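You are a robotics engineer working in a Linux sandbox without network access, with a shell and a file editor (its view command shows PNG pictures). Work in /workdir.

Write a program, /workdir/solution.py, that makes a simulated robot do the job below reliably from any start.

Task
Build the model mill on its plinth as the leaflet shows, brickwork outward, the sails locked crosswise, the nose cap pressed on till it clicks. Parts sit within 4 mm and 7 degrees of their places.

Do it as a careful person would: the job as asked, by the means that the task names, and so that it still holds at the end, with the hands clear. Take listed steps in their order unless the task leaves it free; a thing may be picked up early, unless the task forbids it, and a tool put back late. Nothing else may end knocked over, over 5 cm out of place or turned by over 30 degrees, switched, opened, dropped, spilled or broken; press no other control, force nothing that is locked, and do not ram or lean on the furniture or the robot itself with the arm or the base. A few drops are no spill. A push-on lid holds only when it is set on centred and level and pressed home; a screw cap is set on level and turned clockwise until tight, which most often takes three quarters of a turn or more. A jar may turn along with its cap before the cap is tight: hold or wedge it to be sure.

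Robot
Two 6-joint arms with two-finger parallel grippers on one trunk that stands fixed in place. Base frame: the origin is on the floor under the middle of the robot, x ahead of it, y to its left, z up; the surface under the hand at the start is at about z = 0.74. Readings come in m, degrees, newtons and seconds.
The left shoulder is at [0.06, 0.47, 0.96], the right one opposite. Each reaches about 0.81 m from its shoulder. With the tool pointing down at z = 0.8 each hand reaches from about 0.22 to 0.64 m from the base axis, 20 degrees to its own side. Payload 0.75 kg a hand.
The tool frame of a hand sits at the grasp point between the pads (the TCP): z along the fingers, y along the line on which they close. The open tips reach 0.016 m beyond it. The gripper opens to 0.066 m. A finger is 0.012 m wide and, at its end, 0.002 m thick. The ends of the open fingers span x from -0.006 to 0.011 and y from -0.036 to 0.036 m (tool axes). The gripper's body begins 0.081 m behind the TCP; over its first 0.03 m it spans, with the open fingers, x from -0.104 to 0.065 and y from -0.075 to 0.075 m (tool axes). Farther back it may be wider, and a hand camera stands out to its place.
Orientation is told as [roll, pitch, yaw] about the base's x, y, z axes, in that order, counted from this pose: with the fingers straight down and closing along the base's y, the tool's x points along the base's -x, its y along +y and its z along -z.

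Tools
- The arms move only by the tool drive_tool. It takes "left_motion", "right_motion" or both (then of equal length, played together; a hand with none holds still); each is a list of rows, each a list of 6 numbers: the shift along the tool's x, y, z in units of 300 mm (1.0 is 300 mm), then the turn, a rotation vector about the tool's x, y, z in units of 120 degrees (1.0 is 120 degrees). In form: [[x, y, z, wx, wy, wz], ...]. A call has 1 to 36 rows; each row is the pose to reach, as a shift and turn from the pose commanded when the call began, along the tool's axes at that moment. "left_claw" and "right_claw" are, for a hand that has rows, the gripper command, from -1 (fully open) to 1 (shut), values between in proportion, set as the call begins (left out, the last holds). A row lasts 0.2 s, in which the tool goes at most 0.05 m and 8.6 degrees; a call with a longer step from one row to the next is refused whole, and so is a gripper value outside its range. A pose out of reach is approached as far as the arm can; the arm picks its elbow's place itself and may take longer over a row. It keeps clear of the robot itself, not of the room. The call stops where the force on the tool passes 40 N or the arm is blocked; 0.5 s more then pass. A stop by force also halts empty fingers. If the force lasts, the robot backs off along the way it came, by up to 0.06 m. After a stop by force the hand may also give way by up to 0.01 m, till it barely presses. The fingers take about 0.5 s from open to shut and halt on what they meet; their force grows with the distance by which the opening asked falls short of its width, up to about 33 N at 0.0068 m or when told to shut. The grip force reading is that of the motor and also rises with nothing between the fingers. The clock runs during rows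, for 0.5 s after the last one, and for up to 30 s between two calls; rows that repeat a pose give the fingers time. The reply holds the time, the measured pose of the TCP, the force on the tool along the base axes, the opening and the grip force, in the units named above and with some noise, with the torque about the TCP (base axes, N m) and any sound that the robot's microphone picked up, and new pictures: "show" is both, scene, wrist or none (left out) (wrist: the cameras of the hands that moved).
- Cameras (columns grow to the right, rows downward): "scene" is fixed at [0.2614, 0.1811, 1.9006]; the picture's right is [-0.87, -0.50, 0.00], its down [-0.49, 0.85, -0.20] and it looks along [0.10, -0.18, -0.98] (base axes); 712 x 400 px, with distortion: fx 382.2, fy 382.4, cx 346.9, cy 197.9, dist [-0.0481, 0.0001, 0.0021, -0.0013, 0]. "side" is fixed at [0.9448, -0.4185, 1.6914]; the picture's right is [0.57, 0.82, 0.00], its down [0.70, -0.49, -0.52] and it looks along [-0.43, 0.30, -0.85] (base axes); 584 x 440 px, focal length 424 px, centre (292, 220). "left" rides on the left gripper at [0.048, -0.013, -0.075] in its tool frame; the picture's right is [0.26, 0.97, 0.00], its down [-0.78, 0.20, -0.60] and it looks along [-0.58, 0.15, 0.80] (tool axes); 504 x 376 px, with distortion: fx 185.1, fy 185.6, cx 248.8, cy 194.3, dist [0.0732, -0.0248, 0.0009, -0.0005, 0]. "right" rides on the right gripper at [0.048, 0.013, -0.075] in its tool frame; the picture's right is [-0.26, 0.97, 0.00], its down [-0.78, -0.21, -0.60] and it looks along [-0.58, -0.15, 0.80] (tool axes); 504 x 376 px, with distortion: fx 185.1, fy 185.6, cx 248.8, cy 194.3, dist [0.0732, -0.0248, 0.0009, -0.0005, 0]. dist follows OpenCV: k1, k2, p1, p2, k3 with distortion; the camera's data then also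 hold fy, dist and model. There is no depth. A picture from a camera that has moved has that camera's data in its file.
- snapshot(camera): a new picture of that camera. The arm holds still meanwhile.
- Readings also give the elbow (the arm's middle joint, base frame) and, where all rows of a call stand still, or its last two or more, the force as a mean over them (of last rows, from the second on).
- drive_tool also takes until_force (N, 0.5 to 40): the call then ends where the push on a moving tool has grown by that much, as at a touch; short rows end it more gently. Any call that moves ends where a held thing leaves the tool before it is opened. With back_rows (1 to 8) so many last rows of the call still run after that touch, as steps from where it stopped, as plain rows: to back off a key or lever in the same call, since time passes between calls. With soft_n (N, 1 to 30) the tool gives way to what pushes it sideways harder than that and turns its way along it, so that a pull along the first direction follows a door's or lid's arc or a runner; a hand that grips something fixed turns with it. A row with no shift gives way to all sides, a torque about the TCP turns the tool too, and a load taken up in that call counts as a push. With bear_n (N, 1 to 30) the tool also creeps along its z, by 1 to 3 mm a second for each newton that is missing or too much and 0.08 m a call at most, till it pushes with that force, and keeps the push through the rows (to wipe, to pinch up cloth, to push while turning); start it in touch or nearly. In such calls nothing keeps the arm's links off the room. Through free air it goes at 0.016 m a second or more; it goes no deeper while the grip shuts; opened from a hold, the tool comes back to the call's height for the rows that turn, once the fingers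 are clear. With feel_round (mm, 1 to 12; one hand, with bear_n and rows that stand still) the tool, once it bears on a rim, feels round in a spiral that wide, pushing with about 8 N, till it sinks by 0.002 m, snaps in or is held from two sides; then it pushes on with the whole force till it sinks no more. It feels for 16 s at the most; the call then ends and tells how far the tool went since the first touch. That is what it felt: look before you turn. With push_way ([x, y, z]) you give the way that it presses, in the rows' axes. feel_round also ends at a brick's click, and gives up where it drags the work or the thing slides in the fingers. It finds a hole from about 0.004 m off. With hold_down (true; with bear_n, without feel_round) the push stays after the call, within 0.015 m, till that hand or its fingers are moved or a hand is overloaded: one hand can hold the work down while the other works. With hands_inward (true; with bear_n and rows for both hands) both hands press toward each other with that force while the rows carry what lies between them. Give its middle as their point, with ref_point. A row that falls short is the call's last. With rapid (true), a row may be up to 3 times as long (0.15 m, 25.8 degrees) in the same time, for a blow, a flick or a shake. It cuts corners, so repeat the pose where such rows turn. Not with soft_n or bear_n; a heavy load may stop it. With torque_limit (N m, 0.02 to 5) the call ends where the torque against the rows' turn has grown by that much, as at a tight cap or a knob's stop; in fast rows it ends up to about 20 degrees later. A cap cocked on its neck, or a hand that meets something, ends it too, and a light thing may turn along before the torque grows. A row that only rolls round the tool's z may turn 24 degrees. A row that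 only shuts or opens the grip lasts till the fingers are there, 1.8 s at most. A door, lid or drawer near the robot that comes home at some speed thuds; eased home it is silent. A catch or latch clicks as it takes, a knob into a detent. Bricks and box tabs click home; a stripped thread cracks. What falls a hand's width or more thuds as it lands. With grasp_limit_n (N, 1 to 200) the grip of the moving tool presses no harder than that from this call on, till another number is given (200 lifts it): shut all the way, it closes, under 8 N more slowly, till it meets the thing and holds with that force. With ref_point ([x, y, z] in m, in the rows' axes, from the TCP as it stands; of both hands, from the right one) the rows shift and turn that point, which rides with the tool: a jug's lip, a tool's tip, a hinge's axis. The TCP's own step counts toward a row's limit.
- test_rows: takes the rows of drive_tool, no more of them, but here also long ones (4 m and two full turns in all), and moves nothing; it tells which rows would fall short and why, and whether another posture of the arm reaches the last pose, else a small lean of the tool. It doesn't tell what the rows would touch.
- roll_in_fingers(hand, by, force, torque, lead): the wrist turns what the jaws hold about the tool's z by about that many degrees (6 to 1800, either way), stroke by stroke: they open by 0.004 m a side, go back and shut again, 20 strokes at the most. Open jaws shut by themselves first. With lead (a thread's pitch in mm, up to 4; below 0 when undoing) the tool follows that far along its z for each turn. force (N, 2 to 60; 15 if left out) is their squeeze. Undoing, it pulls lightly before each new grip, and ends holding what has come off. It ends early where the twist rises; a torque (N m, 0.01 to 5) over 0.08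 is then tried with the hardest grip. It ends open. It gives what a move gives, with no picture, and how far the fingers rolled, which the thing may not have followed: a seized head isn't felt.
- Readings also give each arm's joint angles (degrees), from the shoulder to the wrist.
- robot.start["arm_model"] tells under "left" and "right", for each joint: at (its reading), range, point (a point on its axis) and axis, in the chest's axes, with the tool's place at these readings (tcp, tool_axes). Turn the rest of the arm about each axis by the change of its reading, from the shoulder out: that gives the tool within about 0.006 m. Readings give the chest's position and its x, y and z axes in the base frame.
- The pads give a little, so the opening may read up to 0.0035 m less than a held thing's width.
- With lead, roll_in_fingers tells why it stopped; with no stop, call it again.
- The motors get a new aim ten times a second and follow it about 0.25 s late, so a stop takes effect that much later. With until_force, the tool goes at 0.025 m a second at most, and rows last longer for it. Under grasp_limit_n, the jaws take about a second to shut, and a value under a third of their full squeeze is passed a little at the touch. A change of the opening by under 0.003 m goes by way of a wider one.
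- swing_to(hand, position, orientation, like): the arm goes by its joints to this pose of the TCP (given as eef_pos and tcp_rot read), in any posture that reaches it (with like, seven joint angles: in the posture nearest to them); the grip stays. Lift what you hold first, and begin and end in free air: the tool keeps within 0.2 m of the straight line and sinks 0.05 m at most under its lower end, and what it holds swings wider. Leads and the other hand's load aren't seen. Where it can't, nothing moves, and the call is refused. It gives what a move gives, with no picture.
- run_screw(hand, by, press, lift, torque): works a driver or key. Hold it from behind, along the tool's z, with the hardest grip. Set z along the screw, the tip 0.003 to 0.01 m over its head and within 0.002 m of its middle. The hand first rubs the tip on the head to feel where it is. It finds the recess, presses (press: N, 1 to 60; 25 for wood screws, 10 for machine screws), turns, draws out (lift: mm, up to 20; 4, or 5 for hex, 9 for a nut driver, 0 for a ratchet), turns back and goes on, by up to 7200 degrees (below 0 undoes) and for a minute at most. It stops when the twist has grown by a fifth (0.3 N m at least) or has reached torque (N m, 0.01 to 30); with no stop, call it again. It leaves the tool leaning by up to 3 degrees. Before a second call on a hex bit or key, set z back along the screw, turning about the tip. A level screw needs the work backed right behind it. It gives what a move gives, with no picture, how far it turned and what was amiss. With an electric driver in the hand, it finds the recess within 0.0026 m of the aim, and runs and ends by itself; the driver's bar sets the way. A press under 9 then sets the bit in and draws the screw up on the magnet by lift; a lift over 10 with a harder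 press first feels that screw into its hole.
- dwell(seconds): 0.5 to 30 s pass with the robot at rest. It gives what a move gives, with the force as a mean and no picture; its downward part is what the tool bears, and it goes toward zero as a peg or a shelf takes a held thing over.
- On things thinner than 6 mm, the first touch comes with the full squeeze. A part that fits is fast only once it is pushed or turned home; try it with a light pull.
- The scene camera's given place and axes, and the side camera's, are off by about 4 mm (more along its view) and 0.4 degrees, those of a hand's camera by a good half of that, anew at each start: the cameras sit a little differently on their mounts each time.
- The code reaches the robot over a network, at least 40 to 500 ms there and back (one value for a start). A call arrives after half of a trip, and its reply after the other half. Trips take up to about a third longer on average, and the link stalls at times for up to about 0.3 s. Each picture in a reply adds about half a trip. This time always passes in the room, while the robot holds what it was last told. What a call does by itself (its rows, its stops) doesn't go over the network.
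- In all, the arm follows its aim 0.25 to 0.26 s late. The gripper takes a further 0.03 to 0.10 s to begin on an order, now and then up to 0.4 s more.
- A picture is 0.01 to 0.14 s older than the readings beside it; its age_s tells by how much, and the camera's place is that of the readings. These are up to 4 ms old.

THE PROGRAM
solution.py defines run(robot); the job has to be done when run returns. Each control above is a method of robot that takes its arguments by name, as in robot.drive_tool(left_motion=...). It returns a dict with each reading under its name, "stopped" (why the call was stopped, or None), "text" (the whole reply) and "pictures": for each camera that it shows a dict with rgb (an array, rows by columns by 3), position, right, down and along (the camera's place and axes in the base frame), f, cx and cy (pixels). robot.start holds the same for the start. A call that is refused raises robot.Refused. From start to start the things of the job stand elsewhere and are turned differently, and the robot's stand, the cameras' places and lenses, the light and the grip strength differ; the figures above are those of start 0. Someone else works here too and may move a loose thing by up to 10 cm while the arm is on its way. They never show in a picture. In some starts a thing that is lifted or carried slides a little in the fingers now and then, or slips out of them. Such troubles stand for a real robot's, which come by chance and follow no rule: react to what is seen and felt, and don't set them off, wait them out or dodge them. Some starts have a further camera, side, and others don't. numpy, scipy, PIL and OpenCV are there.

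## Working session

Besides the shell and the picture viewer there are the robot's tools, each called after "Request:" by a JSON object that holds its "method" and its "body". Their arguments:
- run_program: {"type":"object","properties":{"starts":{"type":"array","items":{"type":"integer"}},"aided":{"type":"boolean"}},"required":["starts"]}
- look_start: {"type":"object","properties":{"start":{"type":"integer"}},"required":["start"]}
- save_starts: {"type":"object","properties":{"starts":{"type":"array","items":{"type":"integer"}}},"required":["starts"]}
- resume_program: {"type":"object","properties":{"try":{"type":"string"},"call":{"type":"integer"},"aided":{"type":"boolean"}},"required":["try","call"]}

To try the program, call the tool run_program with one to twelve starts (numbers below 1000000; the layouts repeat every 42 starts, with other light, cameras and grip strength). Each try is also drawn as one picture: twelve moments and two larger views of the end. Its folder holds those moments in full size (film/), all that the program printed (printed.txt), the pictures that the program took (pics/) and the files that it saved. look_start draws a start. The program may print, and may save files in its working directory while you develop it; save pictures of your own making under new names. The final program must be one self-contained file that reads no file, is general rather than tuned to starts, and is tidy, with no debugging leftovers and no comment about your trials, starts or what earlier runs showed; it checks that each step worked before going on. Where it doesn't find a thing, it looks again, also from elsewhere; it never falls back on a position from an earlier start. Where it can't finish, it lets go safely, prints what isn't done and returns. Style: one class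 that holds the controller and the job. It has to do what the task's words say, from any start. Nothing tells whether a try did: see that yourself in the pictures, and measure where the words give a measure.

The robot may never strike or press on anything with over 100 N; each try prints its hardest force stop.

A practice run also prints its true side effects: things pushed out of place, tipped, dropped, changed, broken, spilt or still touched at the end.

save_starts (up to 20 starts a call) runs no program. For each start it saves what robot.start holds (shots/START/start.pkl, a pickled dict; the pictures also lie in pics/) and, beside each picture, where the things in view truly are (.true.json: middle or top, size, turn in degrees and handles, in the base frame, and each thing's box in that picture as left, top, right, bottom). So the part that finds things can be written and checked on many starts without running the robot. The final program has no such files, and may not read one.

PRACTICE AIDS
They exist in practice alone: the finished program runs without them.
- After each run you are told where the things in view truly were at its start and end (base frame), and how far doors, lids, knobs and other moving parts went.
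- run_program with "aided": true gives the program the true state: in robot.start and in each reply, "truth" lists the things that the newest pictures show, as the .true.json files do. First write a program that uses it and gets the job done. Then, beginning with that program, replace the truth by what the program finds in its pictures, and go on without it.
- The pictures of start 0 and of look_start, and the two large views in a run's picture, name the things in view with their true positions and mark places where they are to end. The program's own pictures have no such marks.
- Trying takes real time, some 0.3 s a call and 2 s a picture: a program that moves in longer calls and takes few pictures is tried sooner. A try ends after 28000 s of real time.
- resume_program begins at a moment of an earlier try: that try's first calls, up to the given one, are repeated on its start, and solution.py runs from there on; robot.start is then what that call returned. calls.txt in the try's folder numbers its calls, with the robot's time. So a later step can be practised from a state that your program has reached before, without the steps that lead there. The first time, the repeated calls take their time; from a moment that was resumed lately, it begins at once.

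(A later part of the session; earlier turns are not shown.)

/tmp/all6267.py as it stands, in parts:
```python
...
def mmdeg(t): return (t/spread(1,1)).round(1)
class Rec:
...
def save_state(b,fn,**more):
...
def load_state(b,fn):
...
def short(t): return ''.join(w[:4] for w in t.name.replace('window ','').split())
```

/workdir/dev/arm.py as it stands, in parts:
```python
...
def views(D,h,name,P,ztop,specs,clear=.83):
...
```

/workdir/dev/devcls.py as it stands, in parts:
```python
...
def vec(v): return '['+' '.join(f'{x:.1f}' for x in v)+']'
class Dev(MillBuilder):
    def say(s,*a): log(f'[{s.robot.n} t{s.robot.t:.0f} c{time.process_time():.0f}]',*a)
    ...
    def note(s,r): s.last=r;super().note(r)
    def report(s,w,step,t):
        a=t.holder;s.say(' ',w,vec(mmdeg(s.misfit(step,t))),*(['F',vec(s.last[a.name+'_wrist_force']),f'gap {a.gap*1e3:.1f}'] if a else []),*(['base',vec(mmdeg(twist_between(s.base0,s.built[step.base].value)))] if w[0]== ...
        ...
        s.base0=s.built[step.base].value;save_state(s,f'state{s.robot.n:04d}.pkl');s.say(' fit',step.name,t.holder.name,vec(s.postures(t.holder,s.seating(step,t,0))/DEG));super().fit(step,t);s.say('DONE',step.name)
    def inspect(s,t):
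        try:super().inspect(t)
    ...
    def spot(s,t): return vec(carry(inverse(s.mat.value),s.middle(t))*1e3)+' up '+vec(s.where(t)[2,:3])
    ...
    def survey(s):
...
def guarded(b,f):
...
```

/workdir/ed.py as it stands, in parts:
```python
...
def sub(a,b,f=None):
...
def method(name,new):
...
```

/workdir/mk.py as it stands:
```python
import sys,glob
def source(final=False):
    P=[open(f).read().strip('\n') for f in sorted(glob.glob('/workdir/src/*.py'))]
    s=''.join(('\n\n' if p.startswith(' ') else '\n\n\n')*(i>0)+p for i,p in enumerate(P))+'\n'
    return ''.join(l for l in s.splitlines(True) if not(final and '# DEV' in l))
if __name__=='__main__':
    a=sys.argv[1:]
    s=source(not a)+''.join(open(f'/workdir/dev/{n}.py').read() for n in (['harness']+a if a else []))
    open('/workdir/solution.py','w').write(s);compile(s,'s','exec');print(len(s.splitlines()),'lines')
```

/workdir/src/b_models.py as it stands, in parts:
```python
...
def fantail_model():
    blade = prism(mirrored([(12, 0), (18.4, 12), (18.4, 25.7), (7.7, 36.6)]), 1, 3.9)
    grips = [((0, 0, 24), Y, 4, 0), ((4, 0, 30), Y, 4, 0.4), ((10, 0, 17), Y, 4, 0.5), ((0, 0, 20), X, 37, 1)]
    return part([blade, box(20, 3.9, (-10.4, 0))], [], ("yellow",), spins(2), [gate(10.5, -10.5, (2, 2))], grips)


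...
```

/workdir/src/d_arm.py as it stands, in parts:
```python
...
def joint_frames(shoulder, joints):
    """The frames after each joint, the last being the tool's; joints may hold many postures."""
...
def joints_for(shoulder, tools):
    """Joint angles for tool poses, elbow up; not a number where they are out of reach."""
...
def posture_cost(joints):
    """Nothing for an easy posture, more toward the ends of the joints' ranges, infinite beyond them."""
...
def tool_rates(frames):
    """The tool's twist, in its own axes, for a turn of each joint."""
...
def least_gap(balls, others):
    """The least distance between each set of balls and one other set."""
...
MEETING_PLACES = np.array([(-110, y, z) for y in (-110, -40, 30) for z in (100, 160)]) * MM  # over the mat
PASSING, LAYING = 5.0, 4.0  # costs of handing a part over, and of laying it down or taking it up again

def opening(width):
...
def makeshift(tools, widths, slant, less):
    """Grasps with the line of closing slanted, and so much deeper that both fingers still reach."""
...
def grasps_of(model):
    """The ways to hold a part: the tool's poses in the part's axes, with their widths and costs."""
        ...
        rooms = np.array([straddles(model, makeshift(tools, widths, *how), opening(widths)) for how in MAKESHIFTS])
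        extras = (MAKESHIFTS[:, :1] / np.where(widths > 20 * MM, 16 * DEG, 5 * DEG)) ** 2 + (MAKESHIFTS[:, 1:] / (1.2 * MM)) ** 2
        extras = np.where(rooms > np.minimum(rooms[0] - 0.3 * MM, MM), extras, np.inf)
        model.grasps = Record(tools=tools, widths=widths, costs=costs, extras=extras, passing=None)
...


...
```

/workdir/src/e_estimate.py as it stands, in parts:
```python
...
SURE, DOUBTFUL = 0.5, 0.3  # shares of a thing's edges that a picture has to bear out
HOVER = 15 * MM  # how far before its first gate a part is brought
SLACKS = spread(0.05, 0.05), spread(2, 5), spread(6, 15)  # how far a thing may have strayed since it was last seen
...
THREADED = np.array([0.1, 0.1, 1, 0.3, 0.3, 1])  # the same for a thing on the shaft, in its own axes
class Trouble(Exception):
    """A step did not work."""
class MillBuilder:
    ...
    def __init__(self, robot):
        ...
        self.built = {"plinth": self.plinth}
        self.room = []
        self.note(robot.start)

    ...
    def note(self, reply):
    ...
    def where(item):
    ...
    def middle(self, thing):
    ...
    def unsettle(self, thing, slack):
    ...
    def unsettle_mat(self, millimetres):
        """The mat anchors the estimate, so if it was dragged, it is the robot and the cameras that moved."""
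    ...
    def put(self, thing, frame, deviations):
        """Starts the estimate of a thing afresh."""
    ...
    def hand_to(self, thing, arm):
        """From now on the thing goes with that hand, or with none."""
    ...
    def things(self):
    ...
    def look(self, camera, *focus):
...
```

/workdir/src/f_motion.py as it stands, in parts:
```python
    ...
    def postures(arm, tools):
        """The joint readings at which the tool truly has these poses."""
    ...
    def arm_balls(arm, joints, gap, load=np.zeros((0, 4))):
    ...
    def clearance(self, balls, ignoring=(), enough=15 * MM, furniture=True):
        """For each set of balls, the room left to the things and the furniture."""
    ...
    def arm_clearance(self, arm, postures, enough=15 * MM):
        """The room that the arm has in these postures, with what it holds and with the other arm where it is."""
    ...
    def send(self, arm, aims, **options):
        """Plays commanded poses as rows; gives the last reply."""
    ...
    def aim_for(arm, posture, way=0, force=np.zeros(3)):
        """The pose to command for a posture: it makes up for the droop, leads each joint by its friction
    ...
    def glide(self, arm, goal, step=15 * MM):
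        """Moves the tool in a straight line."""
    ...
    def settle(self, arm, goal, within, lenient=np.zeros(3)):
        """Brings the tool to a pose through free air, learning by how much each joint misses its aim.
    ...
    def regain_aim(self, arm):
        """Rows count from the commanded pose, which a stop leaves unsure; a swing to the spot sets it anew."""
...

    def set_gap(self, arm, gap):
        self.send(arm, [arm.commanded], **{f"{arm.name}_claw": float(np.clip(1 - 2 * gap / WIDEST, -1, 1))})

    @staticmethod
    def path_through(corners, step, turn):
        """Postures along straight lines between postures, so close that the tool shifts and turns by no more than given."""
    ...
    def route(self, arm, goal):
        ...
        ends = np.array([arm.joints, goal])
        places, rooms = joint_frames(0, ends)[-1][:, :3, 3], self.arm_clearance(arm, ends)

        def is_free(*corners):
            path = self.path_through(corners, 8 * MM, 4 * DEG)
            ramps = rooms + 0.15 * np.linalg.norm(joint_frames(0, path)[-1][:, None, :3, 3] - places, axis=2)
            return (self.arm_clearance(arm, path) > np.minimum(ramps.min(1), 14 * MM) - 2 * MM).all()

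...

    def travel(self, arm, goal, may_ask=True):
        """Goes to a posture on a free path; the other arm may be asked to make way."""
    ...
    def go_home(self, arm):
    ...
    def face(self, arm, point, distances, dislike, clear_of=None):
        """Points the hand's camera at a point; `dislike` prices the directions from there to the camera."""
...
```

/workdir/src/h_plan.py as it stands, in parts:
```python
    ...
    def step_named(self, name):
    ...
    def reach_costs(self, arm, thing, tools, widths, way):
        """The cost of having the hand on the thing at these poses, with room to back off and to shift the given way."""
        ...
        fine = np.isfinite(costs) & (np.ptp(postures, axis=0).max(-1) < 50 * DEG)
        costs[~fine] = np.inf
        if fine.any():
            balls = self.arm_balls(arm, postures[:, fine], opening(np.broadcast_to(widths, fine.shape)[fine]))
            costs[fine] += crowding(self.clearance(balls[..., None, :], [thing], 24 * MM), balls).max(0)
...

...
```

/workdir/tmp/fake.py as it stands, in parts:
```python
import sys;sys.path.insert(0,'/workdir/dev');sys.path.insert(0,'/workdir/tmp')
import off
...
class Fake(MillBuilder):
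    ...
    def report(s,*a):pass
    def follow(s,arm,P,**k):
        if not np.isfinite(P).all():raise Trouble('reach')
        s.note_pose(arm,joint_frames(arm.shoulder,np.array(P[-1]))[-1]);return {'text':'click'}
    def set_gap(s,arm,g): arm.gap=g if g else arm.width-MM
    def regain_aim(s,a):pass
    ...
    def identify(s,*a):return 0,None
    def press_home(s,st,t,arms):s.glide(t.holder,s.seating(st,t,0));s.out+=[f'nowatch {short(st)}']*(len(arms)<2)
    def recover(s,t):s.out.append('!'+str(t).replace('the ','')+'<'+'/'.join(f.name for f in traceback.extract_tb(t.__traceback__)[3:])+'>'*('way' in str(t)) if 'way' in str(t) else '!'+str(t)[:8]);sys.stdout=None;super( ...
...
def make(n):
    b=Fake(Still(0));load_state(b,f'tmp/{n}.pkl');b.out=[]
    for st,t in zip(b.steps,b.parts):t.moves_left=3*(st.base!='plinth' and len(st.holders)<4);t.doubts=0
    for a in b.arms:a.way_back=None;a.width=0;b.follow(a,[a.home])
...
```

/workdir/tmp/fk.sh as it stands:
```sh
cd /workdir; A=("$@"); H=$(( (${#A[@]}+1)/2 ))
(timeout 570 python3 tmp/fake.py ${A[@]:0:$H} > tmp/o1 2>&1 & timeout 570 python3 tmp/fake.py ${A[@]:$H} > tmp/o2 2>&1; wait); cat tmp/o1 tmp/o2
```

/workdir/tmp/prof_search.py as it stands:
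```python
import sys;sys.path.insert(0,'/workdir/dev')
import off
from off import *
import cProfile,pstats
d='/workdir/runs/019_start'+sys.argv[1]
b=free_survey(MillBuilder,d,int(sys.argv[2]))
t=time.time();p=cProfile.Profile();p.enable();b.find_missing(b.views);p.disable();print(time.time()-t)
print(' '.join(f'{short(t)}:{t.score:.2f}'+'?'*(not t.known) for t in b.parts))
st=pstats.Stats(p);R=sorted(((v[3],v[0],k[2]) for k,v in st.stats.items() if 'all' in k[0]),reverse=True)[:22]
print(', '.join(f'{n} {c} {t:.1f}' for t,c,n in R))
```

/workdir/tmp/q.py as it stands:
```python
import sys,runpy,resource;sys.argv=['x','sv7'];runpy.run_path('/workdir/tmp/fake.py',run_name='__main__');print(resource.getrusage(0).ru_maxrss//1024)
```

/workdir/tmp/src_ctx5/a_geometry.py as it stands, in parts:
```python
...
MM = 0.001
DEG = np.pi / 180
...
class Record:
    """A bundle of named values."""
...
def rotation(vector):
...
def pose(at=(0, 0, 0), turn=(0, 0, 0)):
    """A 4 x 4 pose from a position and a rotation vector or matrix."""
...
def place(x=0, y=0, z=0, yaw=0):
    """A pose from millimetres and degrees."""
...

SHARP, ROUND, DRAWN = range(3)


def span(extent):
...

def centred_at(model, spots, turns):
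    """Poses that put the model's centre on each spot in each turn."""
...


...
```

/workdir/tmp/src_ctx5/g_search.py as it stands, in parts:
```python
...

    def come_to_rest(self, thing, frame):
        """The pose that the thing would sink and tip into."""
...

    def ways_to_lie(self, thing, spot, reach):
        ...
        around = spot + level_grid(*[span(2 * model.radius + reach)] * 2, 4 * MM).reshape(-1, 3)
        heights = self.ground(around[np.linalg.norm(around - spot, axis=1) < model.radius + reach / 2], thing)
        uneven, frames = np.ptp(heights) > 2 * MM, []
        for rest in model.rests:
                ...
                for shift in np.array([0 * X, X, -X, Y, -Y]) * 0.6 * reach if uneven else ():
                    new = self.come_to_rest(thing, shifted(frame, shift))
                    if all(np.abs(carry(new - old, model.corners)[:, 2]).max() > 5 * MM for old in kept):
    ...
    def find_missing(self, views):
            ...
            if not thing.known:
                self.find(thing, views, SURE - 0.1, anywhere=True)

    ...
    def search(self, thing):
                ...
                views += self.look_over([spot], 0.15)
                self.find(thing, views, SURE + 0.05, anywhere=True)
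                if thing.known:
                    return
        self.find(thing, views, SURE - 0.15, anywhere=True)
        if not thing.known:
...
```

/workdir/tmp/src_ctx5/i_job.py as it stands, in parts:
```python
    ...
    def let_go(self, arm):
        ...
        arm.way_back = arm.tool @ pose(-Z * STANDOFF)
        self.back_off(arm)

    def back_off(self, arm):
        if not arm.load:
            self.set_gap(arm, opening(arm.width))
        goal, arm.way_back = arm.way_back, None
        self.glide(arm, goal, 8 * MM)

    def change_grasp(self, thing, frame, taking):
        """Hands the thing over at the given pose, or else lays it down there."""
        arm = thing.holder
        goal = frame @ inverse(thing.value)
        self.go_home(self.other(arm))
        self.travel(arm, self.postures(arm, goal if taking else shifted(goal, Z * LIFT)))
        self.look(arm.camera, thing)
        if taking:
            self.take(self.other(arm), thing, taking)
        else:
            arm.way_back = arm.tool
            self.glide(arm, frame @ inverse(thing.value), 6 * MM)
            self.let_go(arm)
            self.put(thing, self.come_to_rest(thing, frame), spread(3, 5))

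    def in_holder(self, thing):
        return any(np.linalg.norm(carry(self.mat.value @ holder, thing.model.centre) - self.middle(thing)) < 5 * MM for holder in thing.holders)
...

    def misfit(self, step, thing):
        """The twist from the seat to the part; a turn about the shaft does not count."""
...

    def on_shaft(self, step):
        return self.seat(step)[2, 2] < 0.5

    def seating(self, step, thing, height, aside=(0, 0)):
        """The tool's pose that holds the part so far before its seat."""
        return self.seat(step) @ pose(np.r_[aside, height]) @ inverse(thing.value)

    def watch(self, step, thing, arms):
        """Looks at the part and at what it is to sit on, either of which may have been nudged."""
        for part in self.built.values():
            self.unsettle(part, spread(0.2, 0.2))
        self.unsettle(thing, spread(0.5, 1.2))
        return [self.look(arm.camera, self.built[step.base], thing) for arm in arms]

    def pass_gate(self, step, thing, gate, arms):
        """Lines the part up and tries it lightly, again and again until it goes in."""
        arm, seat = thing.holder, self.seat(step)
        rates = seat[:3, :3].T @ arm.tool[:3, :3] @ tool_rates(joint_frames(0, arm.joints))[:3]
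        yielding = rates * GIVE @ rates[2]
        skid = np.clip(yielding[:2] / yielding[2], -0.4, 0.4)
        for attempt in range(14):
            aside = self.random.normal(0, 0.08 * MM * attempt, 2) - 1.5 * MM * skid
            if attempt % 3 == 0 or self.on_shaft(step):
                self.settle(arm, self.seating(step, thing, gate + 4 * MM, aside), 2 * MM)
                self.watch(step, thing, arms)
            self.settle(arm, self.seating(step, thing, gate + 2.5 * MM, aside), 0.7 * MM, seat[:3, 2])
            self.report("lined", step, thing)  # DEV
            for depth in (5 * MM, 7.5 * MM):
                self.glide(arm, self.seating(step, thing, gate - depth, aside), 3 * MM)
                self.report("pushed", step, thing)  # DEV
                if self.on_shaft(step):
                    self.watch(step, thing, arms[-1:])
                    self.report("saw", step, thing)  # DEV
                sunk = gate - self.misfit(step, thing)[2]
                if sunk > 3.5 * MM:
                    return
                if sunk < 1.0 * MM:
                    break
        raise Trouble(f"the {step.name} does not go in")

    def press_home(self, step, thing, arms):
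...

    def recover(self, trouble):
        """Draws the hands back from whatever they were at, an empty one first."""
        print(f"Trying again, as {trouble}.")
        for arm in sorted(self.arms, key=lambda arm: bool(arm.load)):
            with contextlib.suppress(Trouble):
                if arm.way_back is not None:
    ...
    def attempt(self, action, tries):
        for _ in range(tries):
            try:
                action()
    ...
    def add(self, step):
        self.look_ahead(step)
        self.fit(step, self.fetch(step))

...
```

```bash
cd /workdir; cat > tmp/edit2.py <<'E'
import sys;sys.path.insert(0,'/workdir')
from ed import *
method('come_to_rest','''
    def relief(self, thing, spot, reach):
        """A quick stand-in for `ground` around a spot at which the thing is."""
        pitch, half = 2 * MM, thing.model.radius + reach
        grid = spot + level_grid((-half, half), (-half, half), pitch)
        heights = self.ground(grid.reshape(-1, 3), thing, spot[2] + 30 * MM).reshape(grid.shape[:2])
        return lambda points: heights[tuple(np.clip(np.int32((points - grid[0, 0])[:, :2] / pitch + 0.5), 0, len(grid) - 1).T)]
''')
sub('''def centred_at(model''','''def come_to_rest(model, frame, ground):
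    """The pose that the model would sink and tip into; `ground` gives the heights under points."""
    for most in (0.3, 0.3, 0.2, 0.1, 0.03):
        points, balance = carry(frame, np.vstack([model.corners, model.skin])), carry(frame, model.balance)
        lifts = (ground(points) - points[:, 2] - most * SLOPES @ (points - balance).T).max(1)
        best = np.argmin(lifts + 0.2 * MM * most * np.abs(SLOPES).sum(1))
        frame = pose(balance + Z * lifts[best], most * SLOPES[best, [1, 0, 2]] * [1, -1, 0]) @ shifted(frame, -balance)
    return frame


def centred_at(model''')
sub("SHARP, ROUND, DRAWN = range(3)\n","SHARP, ROUND, DRAWN = range(3)\nSLOPES = level_grid((-1, 1), (-1, 1), 0.25).reshape(-1, 3)\n")
sub('''        heights = self.ground(around[np.linalg.norm(around - spot, axis=1) < model.radius + reach / 2], thing)
''','''        ground = self.relief(thing, spot, reach)
        heights = ground(around[np.linalg.norm(around - spot, axis=1) < model.radius + reach / 2])
''')
sub("new = self.come_to_rest(thing, shifted(frame, shift))","new = come_to_rest(model, shifted(frame, shift), ground)")
sub("self.put(thing, self.come_to_rest(thing, frame), spread(3, 5))","self.put(thing, come_to_rest(thing.model, frame, lambda points: self.ground(points, thing)), spread(3, 5))")
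sub('''                self.find(thing, views, SURE + 0.05, anywhere=True)
''','''                self.find(thing, views[-2:], SURE + 0.1, anywhere=True)
''')
sub("self.find(thing, views, SURE - 0.15, anywhere=True)","self.find(thing, views, SURE - 0.1, anywhere=True)")
E
python3 tmp/edit2.py; python3 tmp/prof_search.py 9 72
cat > tmp/dbg1.py <<'E'
import sys;sys.path.insert(0,'/workdir/tmp')
from fake import *
for n in sys.argv[2:]:
    b=make(n);st=b.step_named(sys.argv[1]);t=b.parts[b.steps.index(st)];g=grasps_of(t.model);L=t.model.likenesses
    print(n,b.mat.value[:2,3],carry(inverse(b.mat.value),b.middle(t))*1e3)
    for how,ex in zip(MAKESHIFTS,g.extras):
        tools=makeshift(L[:,None]@g.tools,g.widths,*how);o=[]
        for arm in b.arms:
            T=t.value@tools;ik=np.isfinite(posture_cost(b.postures(arm,T)))
            c=b.reach_costs(arm,t,T,g.widths,Z*LIFT)
            for w in np.unique(g.widths):
                m=g.widths==w
                if ik[:,m].any():o.append(f'{arm.name[0]}w{w*1e3:.0f}: ik{ik[:,m].sum()} c{c[:,m].min():.1f} +ex{(c+ex)[:,m].min():.1f}')
        if o and not how[1]:print('  ',how[0]/DEG,' | '.join(o))
E
sed -i "s/t.doubts=0$/t.doubts=0\n    for t in b.parts+[b.mat,b.plinth,b.leaflet,b.jaws]:t.base=None;t.freedom=1\n    for a in b.arms:a.home=np.array([-25*a.side,-27,122,0,75,0])*DEG/" tmp/fake.py; python3 tmp/dbg1.py fantail st4 st6 sv7
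```

```text
28.5115807056427
backwall:0.86 righwall:0.79 doorwall:0.88 leftwall:0.60 door:0.76 deck:0.78 backrail:0.96 leftrail:0.90 righrail:0.83 fronrail:0.83 widestor:0.72 medistor:0.76 narrstor:0.72 head:0.80 fant:0.94 roof:0.90 ring:0.82 darksail:0.85 lighsail:0.97 nosecap:0.70
find_missing 1 28.5, find 21 25.7, judge 95 10.8, likely_spots 18 10.7, align 308 9.4, identify 9 8.2, in_sight 10502 5.8, visible_edges 2432 3.2, rough_move 98 3.2, project 67741 3.0, study_again 1 2.8, study 30 2.7, track 213 2.6, find_edges 2718 2.5, guesses 9 2.4, paint_match 95 1.9, hides 16501 1.9, edge_support 2482 1.9, edges_after 602 1.8, look_up 10556 1.6, best_views 104 1.5, worth 3120 1.5
st4 [0.4717 0.0918] [135.4391 -40.7006  24.2286]
   0.0 lw37: ik12 cinf +exinf
   -9.0 lw4: ik15 c0.3 +ex3.5 | lw37: ik8 cinf +exinf
   9.0 lw4: ik14 c2.4 +ex5.6 | lw37: ik8 c1.7 +ex2.0
   -18.0 lw4: ik24 c0.1 +ex13.1 | lw37: ik10 c0.8 +ex2.0
   18.0 lw4: ik26 c0.1 +ex13.1 | lw37: ik10 c1.2 +ex2.5
   -27.0 lw4: ik35 c0.1 +ex29.2 | lw37: ik10 c7.0 +ex9.8 | rw4: ik4 c5.9 +ex35.1
   27.0 lw4: ik32 c0.1 +ex29.2 | lw37: ik2 c4.6 +ex7.4 | rw4: ik5 cinf +exinf
   -36.0 lw4: ik24 c1.6 +ex53.4
   36.0 lw4: ik29 c1.8 +ex53.7 | lw37: ik4 cinf +exinf | rw4: ik1 cinf +exinf
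st6 [0.4678 0.0476] [135.4871 -40.1803  23.8386]
   -9.0 lw4: ik7 c3.3 +ex6.5 | lw37: ik4 cinf +exinf | rw37: ik2 cinf +exinf
   9.0 lw4: ik7 cinf +exinf | lw37: ik4 cinf +exinf | rw37: ik2 cinf +exinf
   -18.0 lw4: ik22 c0.3 +ex13.2 | lw37: ik8 c2.8 +ex4.1 | rw4: ik13 c0.4 +ex13.4 | rw37: ik6 cinf +exinf
   18.0 lw4: ik22 c0.8 +ex13.8 | lw37: ik8 c5.1 +ex6.4 | rw4: ik13 c0.5 +ex13.4 | rw37: ik6 cinf +exinf
   -27.0 lw4: ik23 c0.1 +ex29.3 | lw37: ik4 cinf +exinf | rw4: ik24 c0.1 +ex29.3 | rw37: ik4 c5.9 +ex8.7
   27.0 lw4: ik20 c0.1 +ex29.4 | lw37: ik4 c3.7 +ex6.6 | rw4: ik24 c0.3 +ex29.4 | rw37: ik4 c4.2 +ex7.0
   -36.0 lw4: ik13 c2.6 +ex54.5 | rw4: ik18 c3.7 +ex56.4 | rw37: ik2 cinf +exinf
   36.0 lw4: ik24 c2.6 +ex54.4 | lw37: ik2 cinf +exinf | rw4: ik7 c2.9 +exinf
sv7 [0.5219 0.0033] [135.2286 -40.0138  24.4562]
   -9.0 rw37: ik2 cinf +exinf
   9.0 rw37: ik2 cinf +exinf
   -18.0 rw37: ik4 cinf +exinf
   18.0 rw37: ik4 cinf +exinf
   -27.0 rw4: ik16 c1.8 +ex31.2
   27.0 rw4: ik15 c1.2 +ex30.4 | rw37: ik2 cinf +exinf
   -36.0 rw4: ik16 c3.6 +exinf
   36.0 rw4: ik15 c3.2 +exinf
```

```bash
cd /workdir; cat > tmp/edit3.py <<'E'
import sys;sys.path.insert(0,'/workdir')
from ed import *
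sub("""        extras = (MAKESHIFTS[:, :1] / np.where(widths > 20 * MM, 16 * DEG, 5 * DEG)) ** 2 + (MAKESHIFTS[:, 1:] / (1.2 * MM)) ** 2
""","""        x, _, z = carry_each(np.linalg.inv(tools), model.points).T
        bites = 17 * MM - np.where(np.abs(x - PINCH[0]) < 9 * MM, z, PINCH[2]).min(0) - MAKESHIFTS[:, 1:]
        twisting = np.where(widths < 7 * MM, bites / (5 * MM), 1)  # a deep bite askew jams a thin part in its holder
        extras = (twisting * MAKESHIFTS[:, :1] / (14 * DEG)) ** 2 + (MAKESHIFTS[:, 1:] / (1.2 * MM)) ** 2
""")
sub("((10, 0, 17), Y, 4, 0.5), ((0, 0, 20), X, 37, 1)]","((10, 0, 17), Y, 4, 0.5), ((16.6, 0, 24.2), Y, 4, 2.5),\n             ((0, 0, 20), X, 37, 0.5)]")
sub("        costs[~fine] = np.inf\n","        costs[~fine] = np.inf\n        costs += self.failures * self.random.random(costs.shape)\n")
sub("        self.room = []\n","        self.room, self.failures = [], 0\n")
method('take','''
    def close_on(self, arm, thing, tool, width, gap=0):
        """Brings the open hand onto a thing, guided by its camera, and closes it."""
        def goal(back):
            return self.where(thing) @ tool @ pose(-Z * back)

        arm.width = width
        self.set_gap(arm, opening(width))
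        self.travel(arm, self.postures(arm, goal(STANDOFF)))
        arm.way_back, planned = arm.tool, goal(0)
        for back, within in ((STANDOFF / 2, 2 * MM), (0, 2 * MM), (0, 1.2 * MM)):
            score = self.look(arm.camera, thing).scores.get(thing, 1)
            if back and score < SURE - 0.05 or apart(planned, goal(0))[0] > 8 * MM:
                thing.doubts += 1
                raise Trouble(f"the {thing.name} is not where the hand is")
            self.settle(arm, goal(back), within)
        self.set_gap(arm, gap)
        self.gripped = arm.gap  # DEV
        if not max(width - 5 * MM, EMPTY_GAP) < arm.gap < width + 8 * MM:
            thing.doubts += 1
            raise Trouble(f"the fingers missed the {thing.name}")

    def take(self, arm, thing, grasp):
        """Takes a thing from where it lies, or from the other hand."""
        tool, width, slant = grasp
        giver, way_out = thing.holder, self.way_out(thing)
        if not giver:
            self.make_room(arm, [thing.value @ tool @ pose(-Z * back) for back in (0, STANDOFF)])
        self.close_on(arm, thing, tool, width)
        self.hand_to(thing, arm)
        arm.way_back = None
        if giver:
            self.let_go(giver)
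        else:
            self.draw_out(arm, way_out)
        self.take_stock(arm, slant)

    def draw_out(self, arm, way):
        """Frees the held thing; if it does not follow a light pull, it is let go again."""
        start, thing = arm.tool, arm.load
        for length in (12 * MM, 20 * MM) if self.in_holder(thing) else ():
            self.glide(arm, shifted(start, unit(way) * length), 5 * MM)
            risen = (arm.tool - start)[:3, 3] @ unit(way)
            if risen < length - 9 * MM:
                self.let_go(arm)
                raise Trouble(f"the {thing.name} sticks in its holder")
            if risen > length - 2 * MM:
                break
        self.glide(arm, shifted(start, way), 6 * MM)
''')
method('back_off','''
    def back_off(self, arm):
        """Goes back the way the hand came, as far as that is within reach."""
        if not arm.load:
            self.set_gap(arm, opening(arm.width))
        twist, arm.way_back = twist_between(arm.tool, arm.way_back), None
        postures = self.postures(arm, np.array([nudged(arm.tool, twist * share) for share in np.linspace(0, 1, 6)[1:]]))
        self.follow(arm, [*postures[np.isfinite(postures).all(1)]] or [arm.joints])

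    def look_on(self, arm, point, thing, space=None):
        """Turns the camera of a free hand on the broad side of what the other hand holds, or is about to seat."""
        frame = self.where(thing)
        threading = thing.model.entry and abs(frame[2, 2]) < 0.3 and space is not None

        def dislike(ways):
            if threading:
                return 8 * (ways[:, 2] - 0.3) ** 2 + 10 * (ways @ frame[:3, 2] + 0.45) ** 2
            return 8 * (ways[:, 2] - 0.4) ** 2 - 4 * np.abs(ways @ thing.holder.tool[:3, 1])

        self.set_gap(arm, WIDEST)
        return self.face(arm, point, np.array([0.07, 0.1, 0.15]) + min(thing.model.radius, 50 * MM), dislike, space)
''')
sub('''        if taking:
            self.take(self.other(arm), thing, taking)
''','''        if taking:
            if self.look_on(self.other(arm), self.middle(thing), thing):
                self.unsettle(thing, SLACKS[1])
                self.look(self.other(arm).camera, thing)
            self.take(self.other(arm), thing, taking)
''')
sub('''    def set_gap(self, arm, gap):
        self.send(''','''    def set_gap(self, arm, gap):
        if gap < WIDEST or arm.gap < WIDEST - MM:
            self.send(''')
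s=open('/workdir/src/i_job.py').read()
a=s.index('    def misfit(');b=s.index('    def recover(')
s=s[:a]+'''    def on_shaft(self, step):
        return self.seat(step)[2, 2] < 0.5

    def misfit(self, step, thing):
        """The twist from the seat to the part; a turn about the shaft counts for the light sail alone."""
        seat, frame = self.seat(step), self.where(thing)
        if self.on_shaft(step) and step.name != "light sail":
            frame = pose(frame[:3, 3], turn_onto(seat[:3, 2], frame[:3, 2]) @ seat[:3, :3])
        return twist_between(seat, frame)

    @staticmethod
    def seating(work, height, lean=np.eye(4)):
        """The tool's pose that holds the part so far before its seat, where that was while nothing touched it."""
        return work.seat @ pose(Z * height) @ lean @ inverse(work.thing.value)

    def watch(self, work, cameras, touched=1.0):
        """Looks at the part and at what it is to sit on, which may have been rocked; tells whether it was seen."""
        bases = [self.built[work.step.base]] + [self.built["dark sail"] for _ in range(work.step.name == "light sail")]
        for part in self.built.values():
            self.unsettle(part, spread(0.25, 0.35) * touched * (1 + 3 * (part.freedom is THREADED)))
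        self.unsettle(work.thing, spread(0.5, 1.2))
        return max(self.look(camera, *bases, work.thing).scores.get(work.thing, 0) for camera in cameras) > SURE

    def rub(self, work, gate, depth, toward, vigour):
        """Presses the part lightly on the rim and circles, drifting toward its low corner, so that it slips in."""
        shares = np.linspace(0, 1, 1 + int(18 * vigour))[1:]
        ways = rotation(np.outer(np.arange(len(shares)) + self.random.uniform(0, 6), Z))[:, :, 0]
        shifts = (ways * 1.5 + np.outer(2 * shares - 1, toward)) * vigour * MM
        shifts[0, 2] = 2.5 * MM
        tools = [self.seating(work, gate.height - depth, pose(shift) @ self.leaning(gate, toward)) for shift in shifts]
        self.follow(work.arm, self.postures(work.arm, np.array(tools)), 0.5 * vigour * ways @ work.seat[:3, :3].T)

    @staticmethod
    def leaning(gate, toward):
        return pose(Z * gate.level, np.cross(Z, np.r_[gate.lean, 0] * toward)) @ pose(-Z * gate.level)

    def line_up(self, work, gate, lean):
        """Holds the part just before the gate, after a look at it there."""
        self.settle(work.arm, self.seating(work, gate.height + 5 * MM, lean), 2.5 * MM)
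        self.watch(work, work.cameras)
        if gate.height == work.thing.model.entry:
            work.seat = self.seat(work.step)
        self.settle(work.arm, self.seating(work, gate.height + 2.5 * MM, lean), 0.8 * MM, work.seat[:3, 2])
        self.report("lined", work)  # DEV

    def sunk(self, work, gate):
        """How far the part is seen to have gone through the gate."""
        self.watch(work, work.cameras[-1:] if not self.on_shaft(work.step) else work.cameras, 2)
        self.report("saw", work)  # DEV
        misfit = self.misfit(work.step, work.thing)
        return (gate.height - misfit[2]) * (np.linalg.norm(misfit[:2]) < 3.5 * MM)

    def pass_gate(self, work, gate):
        """Lines the part up and tries it lightly, again and again until it goes in."""
        toward = np.sign(carry(inverse(work.seat), work.arm.shoulder)) * np.r_[gate.lean > 0, 0]
        for attempt in range(8):
            aside = np.r_[self.random.normal(0, 0.1 * MM * attempt, 2), 0]
            self.line_up(work, gate, pose(aside - toward * MM) @ self.leaning(gate, toward))
            for push, depth in enumerate(np.array([3.5, 5.5, 7.5]) * MM):
                if gate.lean.any() or attempt and not self.on_shaft(work.step):
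                    self.rub(work, gate, depth, toward * (push == 0), 0.4 if push else 1)
                else:
                    self.glide(work.arm, self.seating(work, gate.height - depth - MM, pose(aside)), 3 * MM)
                self.report("pushed", work)  # DEV
                sunk = self.sunk(work, gate)
                if sunk > 3.5 * MM and (self.on_shaft(work.step) or abs(self.misfit(work.step, work.thing)[4]) < 3 * DEG):
                    return
                if sunk < (0.8 + push) * MM:
                    break
        raise Trouble(f"the {work.step.name} does not go in")

    def press_home(self, work):
        """Slides the part on, stretch by stretch, easing off whenever the mill comes along."""
        arm, stalls = work.arm, 0
        height = self.misfit(work.step, work.thing)[2]
        while stalls < 4:
            self.glide(arm, self.seating(work, max(height - 14 * MM / (1 + stalls), -(2 + stalls) * MM)), 3 * MM)
            self.watch(work, work.cameras[-1:], 2)
            self.report("home", work)  # DEV
            height, before = self.misfit(work.step, work.thing)[2], height
            if height < 2 * MM:
                return
            if height > before - 3 * MM:
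                stalls += 1
                self.settle(arm, self.seating(work, height + MM), MM)

    def squeeze(self, arms, postures, forces, before):
        """Builds up a push with both hands at once; gives the reply."""
        motions = {}
        for arm, posture, force, start in zip(arms, postures, forces, before):
            frames = joint_frames(0, posture)
            way = np.tanh(force @ frames[-1][:3, :3] @ tool_rates(frames)[:3] / 0.15) * bool(arm.load)
            aims = [self.aim_for(arm, posture, way * share, start + (force - start) * share) for share in (0.3, 0.6, 0.9, 1, 1, 1)]
            motions[f"{arm.name}_motion"] = [(twist_between(arm.commanded, aim) / spread(300, 120)).tolist() for aim in aims]
            arm.commanded = aims[-1]
        reply = self.robot.drive_tool(**motions)
        self.note(reply)
        if reply["stopped"]:
            for arm in arms:
                arm.commanded, arm.lost_aim = arm.reading, True
            raise Trouble(f"the hands were stopped: {reply['stopped']}")
        return reply

    def brace(self, arm):
        """Takes hold of the head by its tail and fantail."""
        head, other = self.built["head"], self.other(arm)
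        ways = rotation(np.outer(np.arange(0, 360, 10) * DEG, Z)) @ X
        tools = np.vstack([frames_of(TAIL_GRIP, Z * side, ways) for side in (1, -1)]) @ pose(-PINCH)
        slants = np.array([0, -9, 9, -18, 18]) * DEG
        tools = np.array([makeshift(tools, TAIL_HEIGHT, slant, 0) for slant in slants])
        costs = self.reach_costs(arm, head, head.value @ tools, TAIL_HEIGHT, 0 * Z) + (slants[:, None] / (12 * DEG)) ** 2
        fine = np.isfinite(costs)
        if fine.any():
            balls = self.arm_balls(arm, self.postures(arm, head.value @ tools[fine]), WIDEST)
            costs[fine] += 99 * (least_gap(balls, self.arm_balls(other, other.joints, other.gap)) < 10 * MM)
        if not costs.min() < 99:
            raise Trouble("the head cannot be held")
        self.close_on(arm, head, tools.reshape(-1, 4, 4)[costs.argmin()], TAIL_HEIGHT, TAIL_HEIGHT - 5 * MM)

    def click(self, work):
        """Presses the cap on, harder and harder until it clicks, while the other hand takes up the push."""
        arms, axis = [work.arm, self.other(work.arm)], work.seat[:3, 2]
        self.settle(work.arm, self.seating(work, self.misfit(work.step, work.thing)[2]), MM)
        self.brace(arms[1])
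        postures, forces = [arm.joints for arm in arms], np.zeros((2, 3))
        for push in (2, 4, 6, 8, 11, 14, 17, 21, 25):
            forces, before = np.outer((-push, push), axis), forces
            clicked = "click" in self.squeeze(arms, postures, forces, before)["text"]
            self.report(f"squeeze {push}", work)  # DEV
            if clicked or apart(work.arm.tool, self.seating(work, 0))[0] > 9 * MM:
                break
        self.squeeze(arms, postures, 0 * forces, forces)
        self.let_go(arms[1])
        return clicked

    def fit(self, step, thing):
        """Seats a held part while the other hand's camera looks on from the side."""
        arm, watcher, model = thing.holder, self.other(thing.holder), thing.model
        work = Record(step=step, thing=thing, arm=arm, seat=self.seat(step), cameras=[arm.camera])
        hover, home = (self.seating(work, height) for height in (model.entry + HOVER, 0))
        space = self.make_room(arm, [hover, home, home @ pose(-Z * STANDOFF)])
        self.travel(arm, self.postures(arm, hover))
        arm.way_back = arm.tool
        if self.look_on(watcher, carry(work.seat, Z * model.entry), thing, space):
            work.cameras.append(watcher.camera)
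        self.unsettle(thing, SLACKS[1] / 2)
        self.watch(work, work.cameras[::-1])
        work.seat = self.seat(step)
        for gate in model.gates:
            self.pass_gate(work, gate)
        self.press_home(work)
        if step is self.steps[-1]:
            self.clicked = self.click(work)
        self.let_go(arm)
        self.unsettle(thing, spread(1, 1 + 2 * self.on_shaft(step)))
        seen = self.watch(work, work.cameras, 2)
        self.report("left", work)  # DEV
        if not seen or np.linalg.norm((self.misfit(step, thing) / spread(3.5, 7)).reshape(2, 3), axis=1).max() > 1:
            raise Trouble(f"the {step.name} does not sit in its place")
        self.built[step.name], thing.base, thing.freedom = thing, self.built[step.base], THREADED if self.on_shaft(step) else 1

'''+s[b:]
open('/workdir/src/i_job.py','w').write(s)
sub("PASSING, LAYING = 5.0","TAIL_GRIP, TAIL_HEIGHT = np.array([53.9, 0, 35.8]) * MM, 47.5 * MM  # where the head is held against the cap's push\nPASSING, LAYING = 5.0")
sub('''        print(f"Trying again, as {trouble}.")
''','''        print(f"Trying again, as {trouble}.")
        self.unsettle_mat(3)
''')
sub('''        for _ in range(tries):
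            try:''','''        for self.failures in range(tries):
            try:''')
sub('''        self.look_ahead(step)
        self.fit(''','''        self.unsettle_mat(0.3)
        self.look_ahead(step)
        self.fit(''')
sub('''        self.glide(arm, shifted(start, way), 6 * MM)
''','''        self.glide(arm, shifted(start, way), 6 * MM)
        self.unsettle_mat(0.7)
''')
sub("        self.unsettle_mat(0.3)\n","")
E
python3 tmp/edit3.py
python3 - <<'E'
s=open('/workdir/tmp/fake.py').read()
s=s.replace("    def press_home(s,st,t,arms):s.glide(t.holder,s.seating(st,t,0));s.out+=[f'nowatch {short(st)}']*(len(arms)<2)","    def press_home(s,w):s.glide(w.arm,s.seating(w,0));s.out+=[f'nowatch {short(w.step)}']*(len(w.cameras)<2)\n    def squeeze(s,*a):return {'text':'click'}")
s=s.replace("def follow(s,arm,P,**k)","def follow(s,arm,P,*k)")
open('/workdir/tmp/fake.py','w').write(s)
E
bash tmp/fk.sh sv7 st4 st5 sv3 st8 sv31
```

```text
sv7 [0.5219 0.0033] leftwall:l9w6 PASS righwall:l7w6 door:l9w32 LAY fant:r12sk18w4 darksail:r3sk-18w16 !the fing !the fing FAIL nosecap 26s
st4 [0.4717 0.0918] fant:l17sk-18w37 PARK LAY fronrail:r6w4 PASS leftrail:r6w4 PASS head:r9sk-9w40 PASS fant:l10w37 ring:l7sk9w16 LAY !the fing !the fing FAIL nosecap 32s
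st5 [ 0.435  -0.0076] leftwall:l19sk-9w6 PASS backwall:l7w6 PASS !left arm has no free way<fit/make_room/go_home/travel> !left arm has no free way<fit/make_room/go_home/travel> FAIL darksail !the fing !the fing FAIL nosecap 25s
sv3 [0.4656 0.0328] righrail:r6w4 PASS fant:r12sk-18w4 PASS !the fing !the fing FAIL nosecap 34s
st8 [0.4213 0.0038] door:l9w32 LAY lighsail:r10sk-9w16 PASS !the fing !the fing FAIL nosecap 28s
sv31 [0.4771 0.008 ] !the fing !the fing FAIL nosecap 19s
```

```bash
cd /workdir; sed -i 's/arm.gap=g if g else arm.width-MM/arm.gap=g if g>arm.width else arm.width-MM/' tmp/fake.py
cat > tmp/dbg2.py <<'E'
import sys;sys.path.insert(0,'/workdir/tmp')
from fake import *
b=make(sys.argv[1])
r0=b.route
def route(arm,goal):
    r=r0(arm,goal)
    if not r:
        o=b.other(arm);print('NOROUTE',arm.name,arm.joints/DEG,goal/DEG,b.arm_clearance(arm,np.array([arm.joints,goal]))*1e3,arm.tool[:3,3],o.tool[:3,3],o.load and o.load.name)
    return r
b.route=route
for st in b.steps:
    try:b.add(st)
    except Trouble as e:print(st.name,e);break
E
python3 tmp/dbg2.py st5
```

```text
NOROUTE left [-77.8669  43.9204  82.326   97.1621  80.3173 -36.855 ] [-25.    -27.    122.      0.     75.    -36.855] [10.774 15.   ] [ 0.3634 -0.0115  0.9573] [ 0.6006 -0.3835  0.8044] dark sail
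dark sail the left arm has no free way
```

```bash
cd /workdir; cat >> tmp/dbg2.py <<'E'
a=b.arms[0];o=b.arms[1]
for nm,g in (('home',np.r_[a.home[:5],a.joints[5]]),('raise',a.joints-np.eye(6)[1]*12*DEG),('back',joints_for(0,joint_frames(0,a.joints)[-1]@pose(-Z*.045)))):
    P=b.path_through([a.joints,g],8*MM,4*DEG);print(nm,(b.arm_clearance(a,P)*1e3).round(0)[:14])
B=b.arm_balls(a,a.joints,a.gap);c=b.clearance(B[:,None]);print(a.gap,carry(inverse(a.tool),B[c.argmin(),:3])*1e3,B[c.argmin(),3],a.tool[:3,:3].T,[t.name for t in b.things() if gaps_to(t.model,b.where(t),B,.015).min()<.014])
E
python3 tmp/dbg2.py st5
```

```text
NOROUTE left [-77.8669  43.9204  82.326   97.1621  80.3173 -36.855 ] [-25.    -27.    122.      0.     75.    -36.855] [10.774 15.   ] [ 0.3634 -0.0115  0.9573] [ 0.6006 -0.3835  0.8044] dark sail
dark sail the left arm has no free way
home [ 9.  7.  7.  8. 10. 11. 14. 15. 15. 15. 15. 15. 15. 15.]
raise [ 3. -5. -4.  3.  9. 15. 15. 15. 15. 15. 15. 15. 15. 15.]
back [11. 11. 13. 15. 15. 15.]
0.029 [  2.4627 -15.712   14.8   ] 0.001988 [[-0.0019  1.     -0.0001]
 [ 0.0003  0.0001  1.    ]
 [ 1.      0.0019 -0.0003]] ['head']
```

```bash
cd /workdir; cat > tmp/edit4.py <<'E'
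import sys;sys.path.insert(0,'/workdir')
from ed import *
sub("self.arm_clearance(arm, ends)\n","self.arm_clearance(arm, ends)\n        rooms = np.minimum(rooms - 2 * MM, 0.55 * rooms)\n")
sub("np.minimum(ramps.min(1), 14 * MM) - 2 * MM)","np.minimum(ramps.min(1), 12 * MM))")
s=open('/workdir/dev/devcls.py').read()
a=s.index('    def report(');b=s.index('    def inspect(')
s=s[:a]+'''    def report(s,w,k):
        if w=='pushed':s.pushed=mmdeg(twist_between(k.seat,s.where(k.thing)))[:3];return
        a=k.thing.holder;o=[w,vec(mmdeg(s.misfit(k.step,k.thing)))]
        if w=='saw':o+=['read',vec(s.pushed)]
        if w!='lined':o+=['base',vec(mmdeg(twist_between(s.base0,s.built[k.step.base].value)))]
        if w[:2]=='sq':
            b=s.other(a);o=[w,vec(mmdeg(twist_between(k.seat,s.where(k.thing)))),'brace',vec((b.tool-s.braced)[:3,3]*1e3),'F',vec(s.last[a.name+'_wrist_force']),vec(s.last[b.name+'_wrist_force'])]
        s.say(' ',*o)
    def brace(s,a): super().brace(a);s.braced=a.tool;s.say(' braced gap',f'{a.gap*1e3:.1f}',vec(a.joints/DEG))
    def fit(s,step,t):
        s.base0=s.built[step.base].value;save_state(s,f'state{s.robot.n:04d}.pkl');s.say(' fit',step.name,t.holder.name,vec(s.postures(t.holder,s.seat(step)@inverse(t.value))/DEG));super().fit(step,t);s.say('DONE',step.name)
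'''+s[b:]
open('/workdir/dev/devcls.py','w').write(s)
E
python3 tmp/edit4.py
cat > dev/exp_tab.py <<'E'
class Tab(Dev):
    count=0
    def trial(s,w,g,k):
        to=np.sign(carry(inverse(w.seat),w.arm.shoulder))*[1,1,0];R=w.seat[:3,:3];lean=s.leaning(g,to);d=3.5*MM
        def go(sh,F,lean):
            sh=np.array(sh)*MM;sh[0,2]=2.5*MM
            s.follow(w.arm,s.postures(w.arm,np.array([s.seating(w,g.height-d,pose(x)@lean) for x in sh])),np.array(F)@R.T)
        def circ(n):return rotation(np.outer(np.arange(n)+s.random.uniform(0,6),Z))[:,:,0]
        if k=='A':
            s.line_up(w,g,np.eye(4));u=np.linspace(0,1,24)[:,None];c=circ(24);go(c*(.8+1.4*u),c*.8*u,np.eye(4))
        if k=='B':
            s.line_up(w,g,pose(-to*MM)@lean);s.rub(w,g,d,to,1)
        if k=='C':
            s.line_up(w,g,pose(-to*1.3*MM)@lean);u=np.r_[0,0,0,.2,.4,.6,.8,1,1,.6,.3,0][:,None];go(to*np.r_[-1.3,-1.3,-1.3,-.8,-.2,.4,1,1.5,1.5,1,.5,.3][:,None],to*u*1.3,lean)
        if k=='D':
            s.line_up(w,g,np.eye(4));r=s.send(w.arm,[w.arm.commanded]*2,bear_n=2,feel_round=5,push_way=(-R[:,2]@w.arm.tool[:3,:3]).tolist());s.say('   felt',' '.join(l for l in r['text'].split('\n') if 'touch' in l or 'felt' in l)[:200])
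        if k=='E':
            s.line_up(w,g,pose(-to*MM)@lean);u=np.linspace(0,1,18)[:,None];c=circ(18);go(c*2+to*(2*u-1),c*.3+to*.6*np.sin(u*np.pi*.9),lean)
        if k=='F':
            lean=s.leaning(g,to*X);s.line_up(w,g,pose(-to*X*1.5*MM)@lean);u=np.linspace(0,1,18)[:,None];c=Y*np.sin(np.arange(18)*.75)[:,None];go(c*2+to*X*(3*u-1.5),c*(.4+.8*u)+to*X*.6*np.sin(u*np.pi*.9),lean)
        s.report('pushed',w);a=s.sunk(w,g);b=a
        if a>.8*MM:s.rub(w,g,5.5*MM,0*to,.4);s.report('pushed',w);b=s.sunk(w,g)
        s.say('TRIAL',k,w.step.name.split()[-1],f'{a*1e3:.1f} {b*1e3:.1f}');return b>3.5*MM
    def pass_gate(s,w,g):
        if g.level:
            for i in range(6 if 'rail' in w.step.name else 3):
                s.count+=1;ok=s.trial(w,g,'ABCEF'[s.count%5])
            if ok:return
        super().pass_gate(w,g)
def run(robot):
    import glob
    n=int(os.getcwd().split('start')[-1]);top=n in(1,5,8,4,6,0)
    b=(Dev if top else Tab)(Rec(robot));b.count=n
    if top:b.steps[5].seat=place(z=54.8);S=[b.steps[5]]+b.steps[10:]
    else:S=b.steps[:10]
    def go():
        old=sorted(glob.glob(f'/workdir/runs/019_start{n}/state*'))
        if old:
            H=[a.home for a in b.arms];load_state(b,old[0]);b.note(b.robot.start)
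            for t in b.parts+[b.mat,b.plinth,b.leaflet,b.jaws]:t.base=None;t.freedom=1
            for a,h in zip(b.arms,H):a.home=h;b.regain_aim(a);b.go_home(a)
        else:b.survey()
        if not top:
            for t in b.parts:t.moves_left=0
        for st in S:
            if b.robot.t>1100 or st.base not in b.built:break
            if not b.attempt(lambda:b.robot.t>1250 or b.add(st),3):break
    guarded(b,go)
E
python3 mk.py devcls exp_tab; bash tmp/fk.sh st5 sv0 st6 st1
```

```text
2346 lines
st5 [ 0.435  -0.0076] leftwall:l19sk-9w6 PASS backwall:l7w6 PASS 24s
sv0 [ 0.528  -0.0034] roof:l14sk9w54 PARK LAY leftwall:l10w6 PASS backwall:l6w6 door:l11sk-9w28 LAY fronrail:r9w4 PASS fant:r13sk27w4 darksail:r7sk27w16 lighsail:r6w34 !no grasp !no grasp FAIL nosecap 44s
st6 [0.4678 0.0476] leftrail:r6w4 PASS head:r8sk-9w40 fant:r12sk-18w4 PASS nosecap:l14w18 LAY nosecap:l9w18 LAY nosecap:l9w18 LAY nosecap:l9w18 LAY nosecap:l9w18 LAY nosecap:l9w18 LAY nosecap:l9w18 LAY nosecap:l9w18 LAY !the nose nosecap:l9w18 LAY nosecap:l9w18 LAY nosecap:r9w18 LAY nosecap:r9w18 LAY nosecap:l9w18 LAY nosecap:l9w18 LAY nosecap:l9w18 LAY nosecap:l9w18 LAY !the nose FAIL nosecap 74s
st1 [0.4116 0.0033] leftwall:l7w6 PASS 30s
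```

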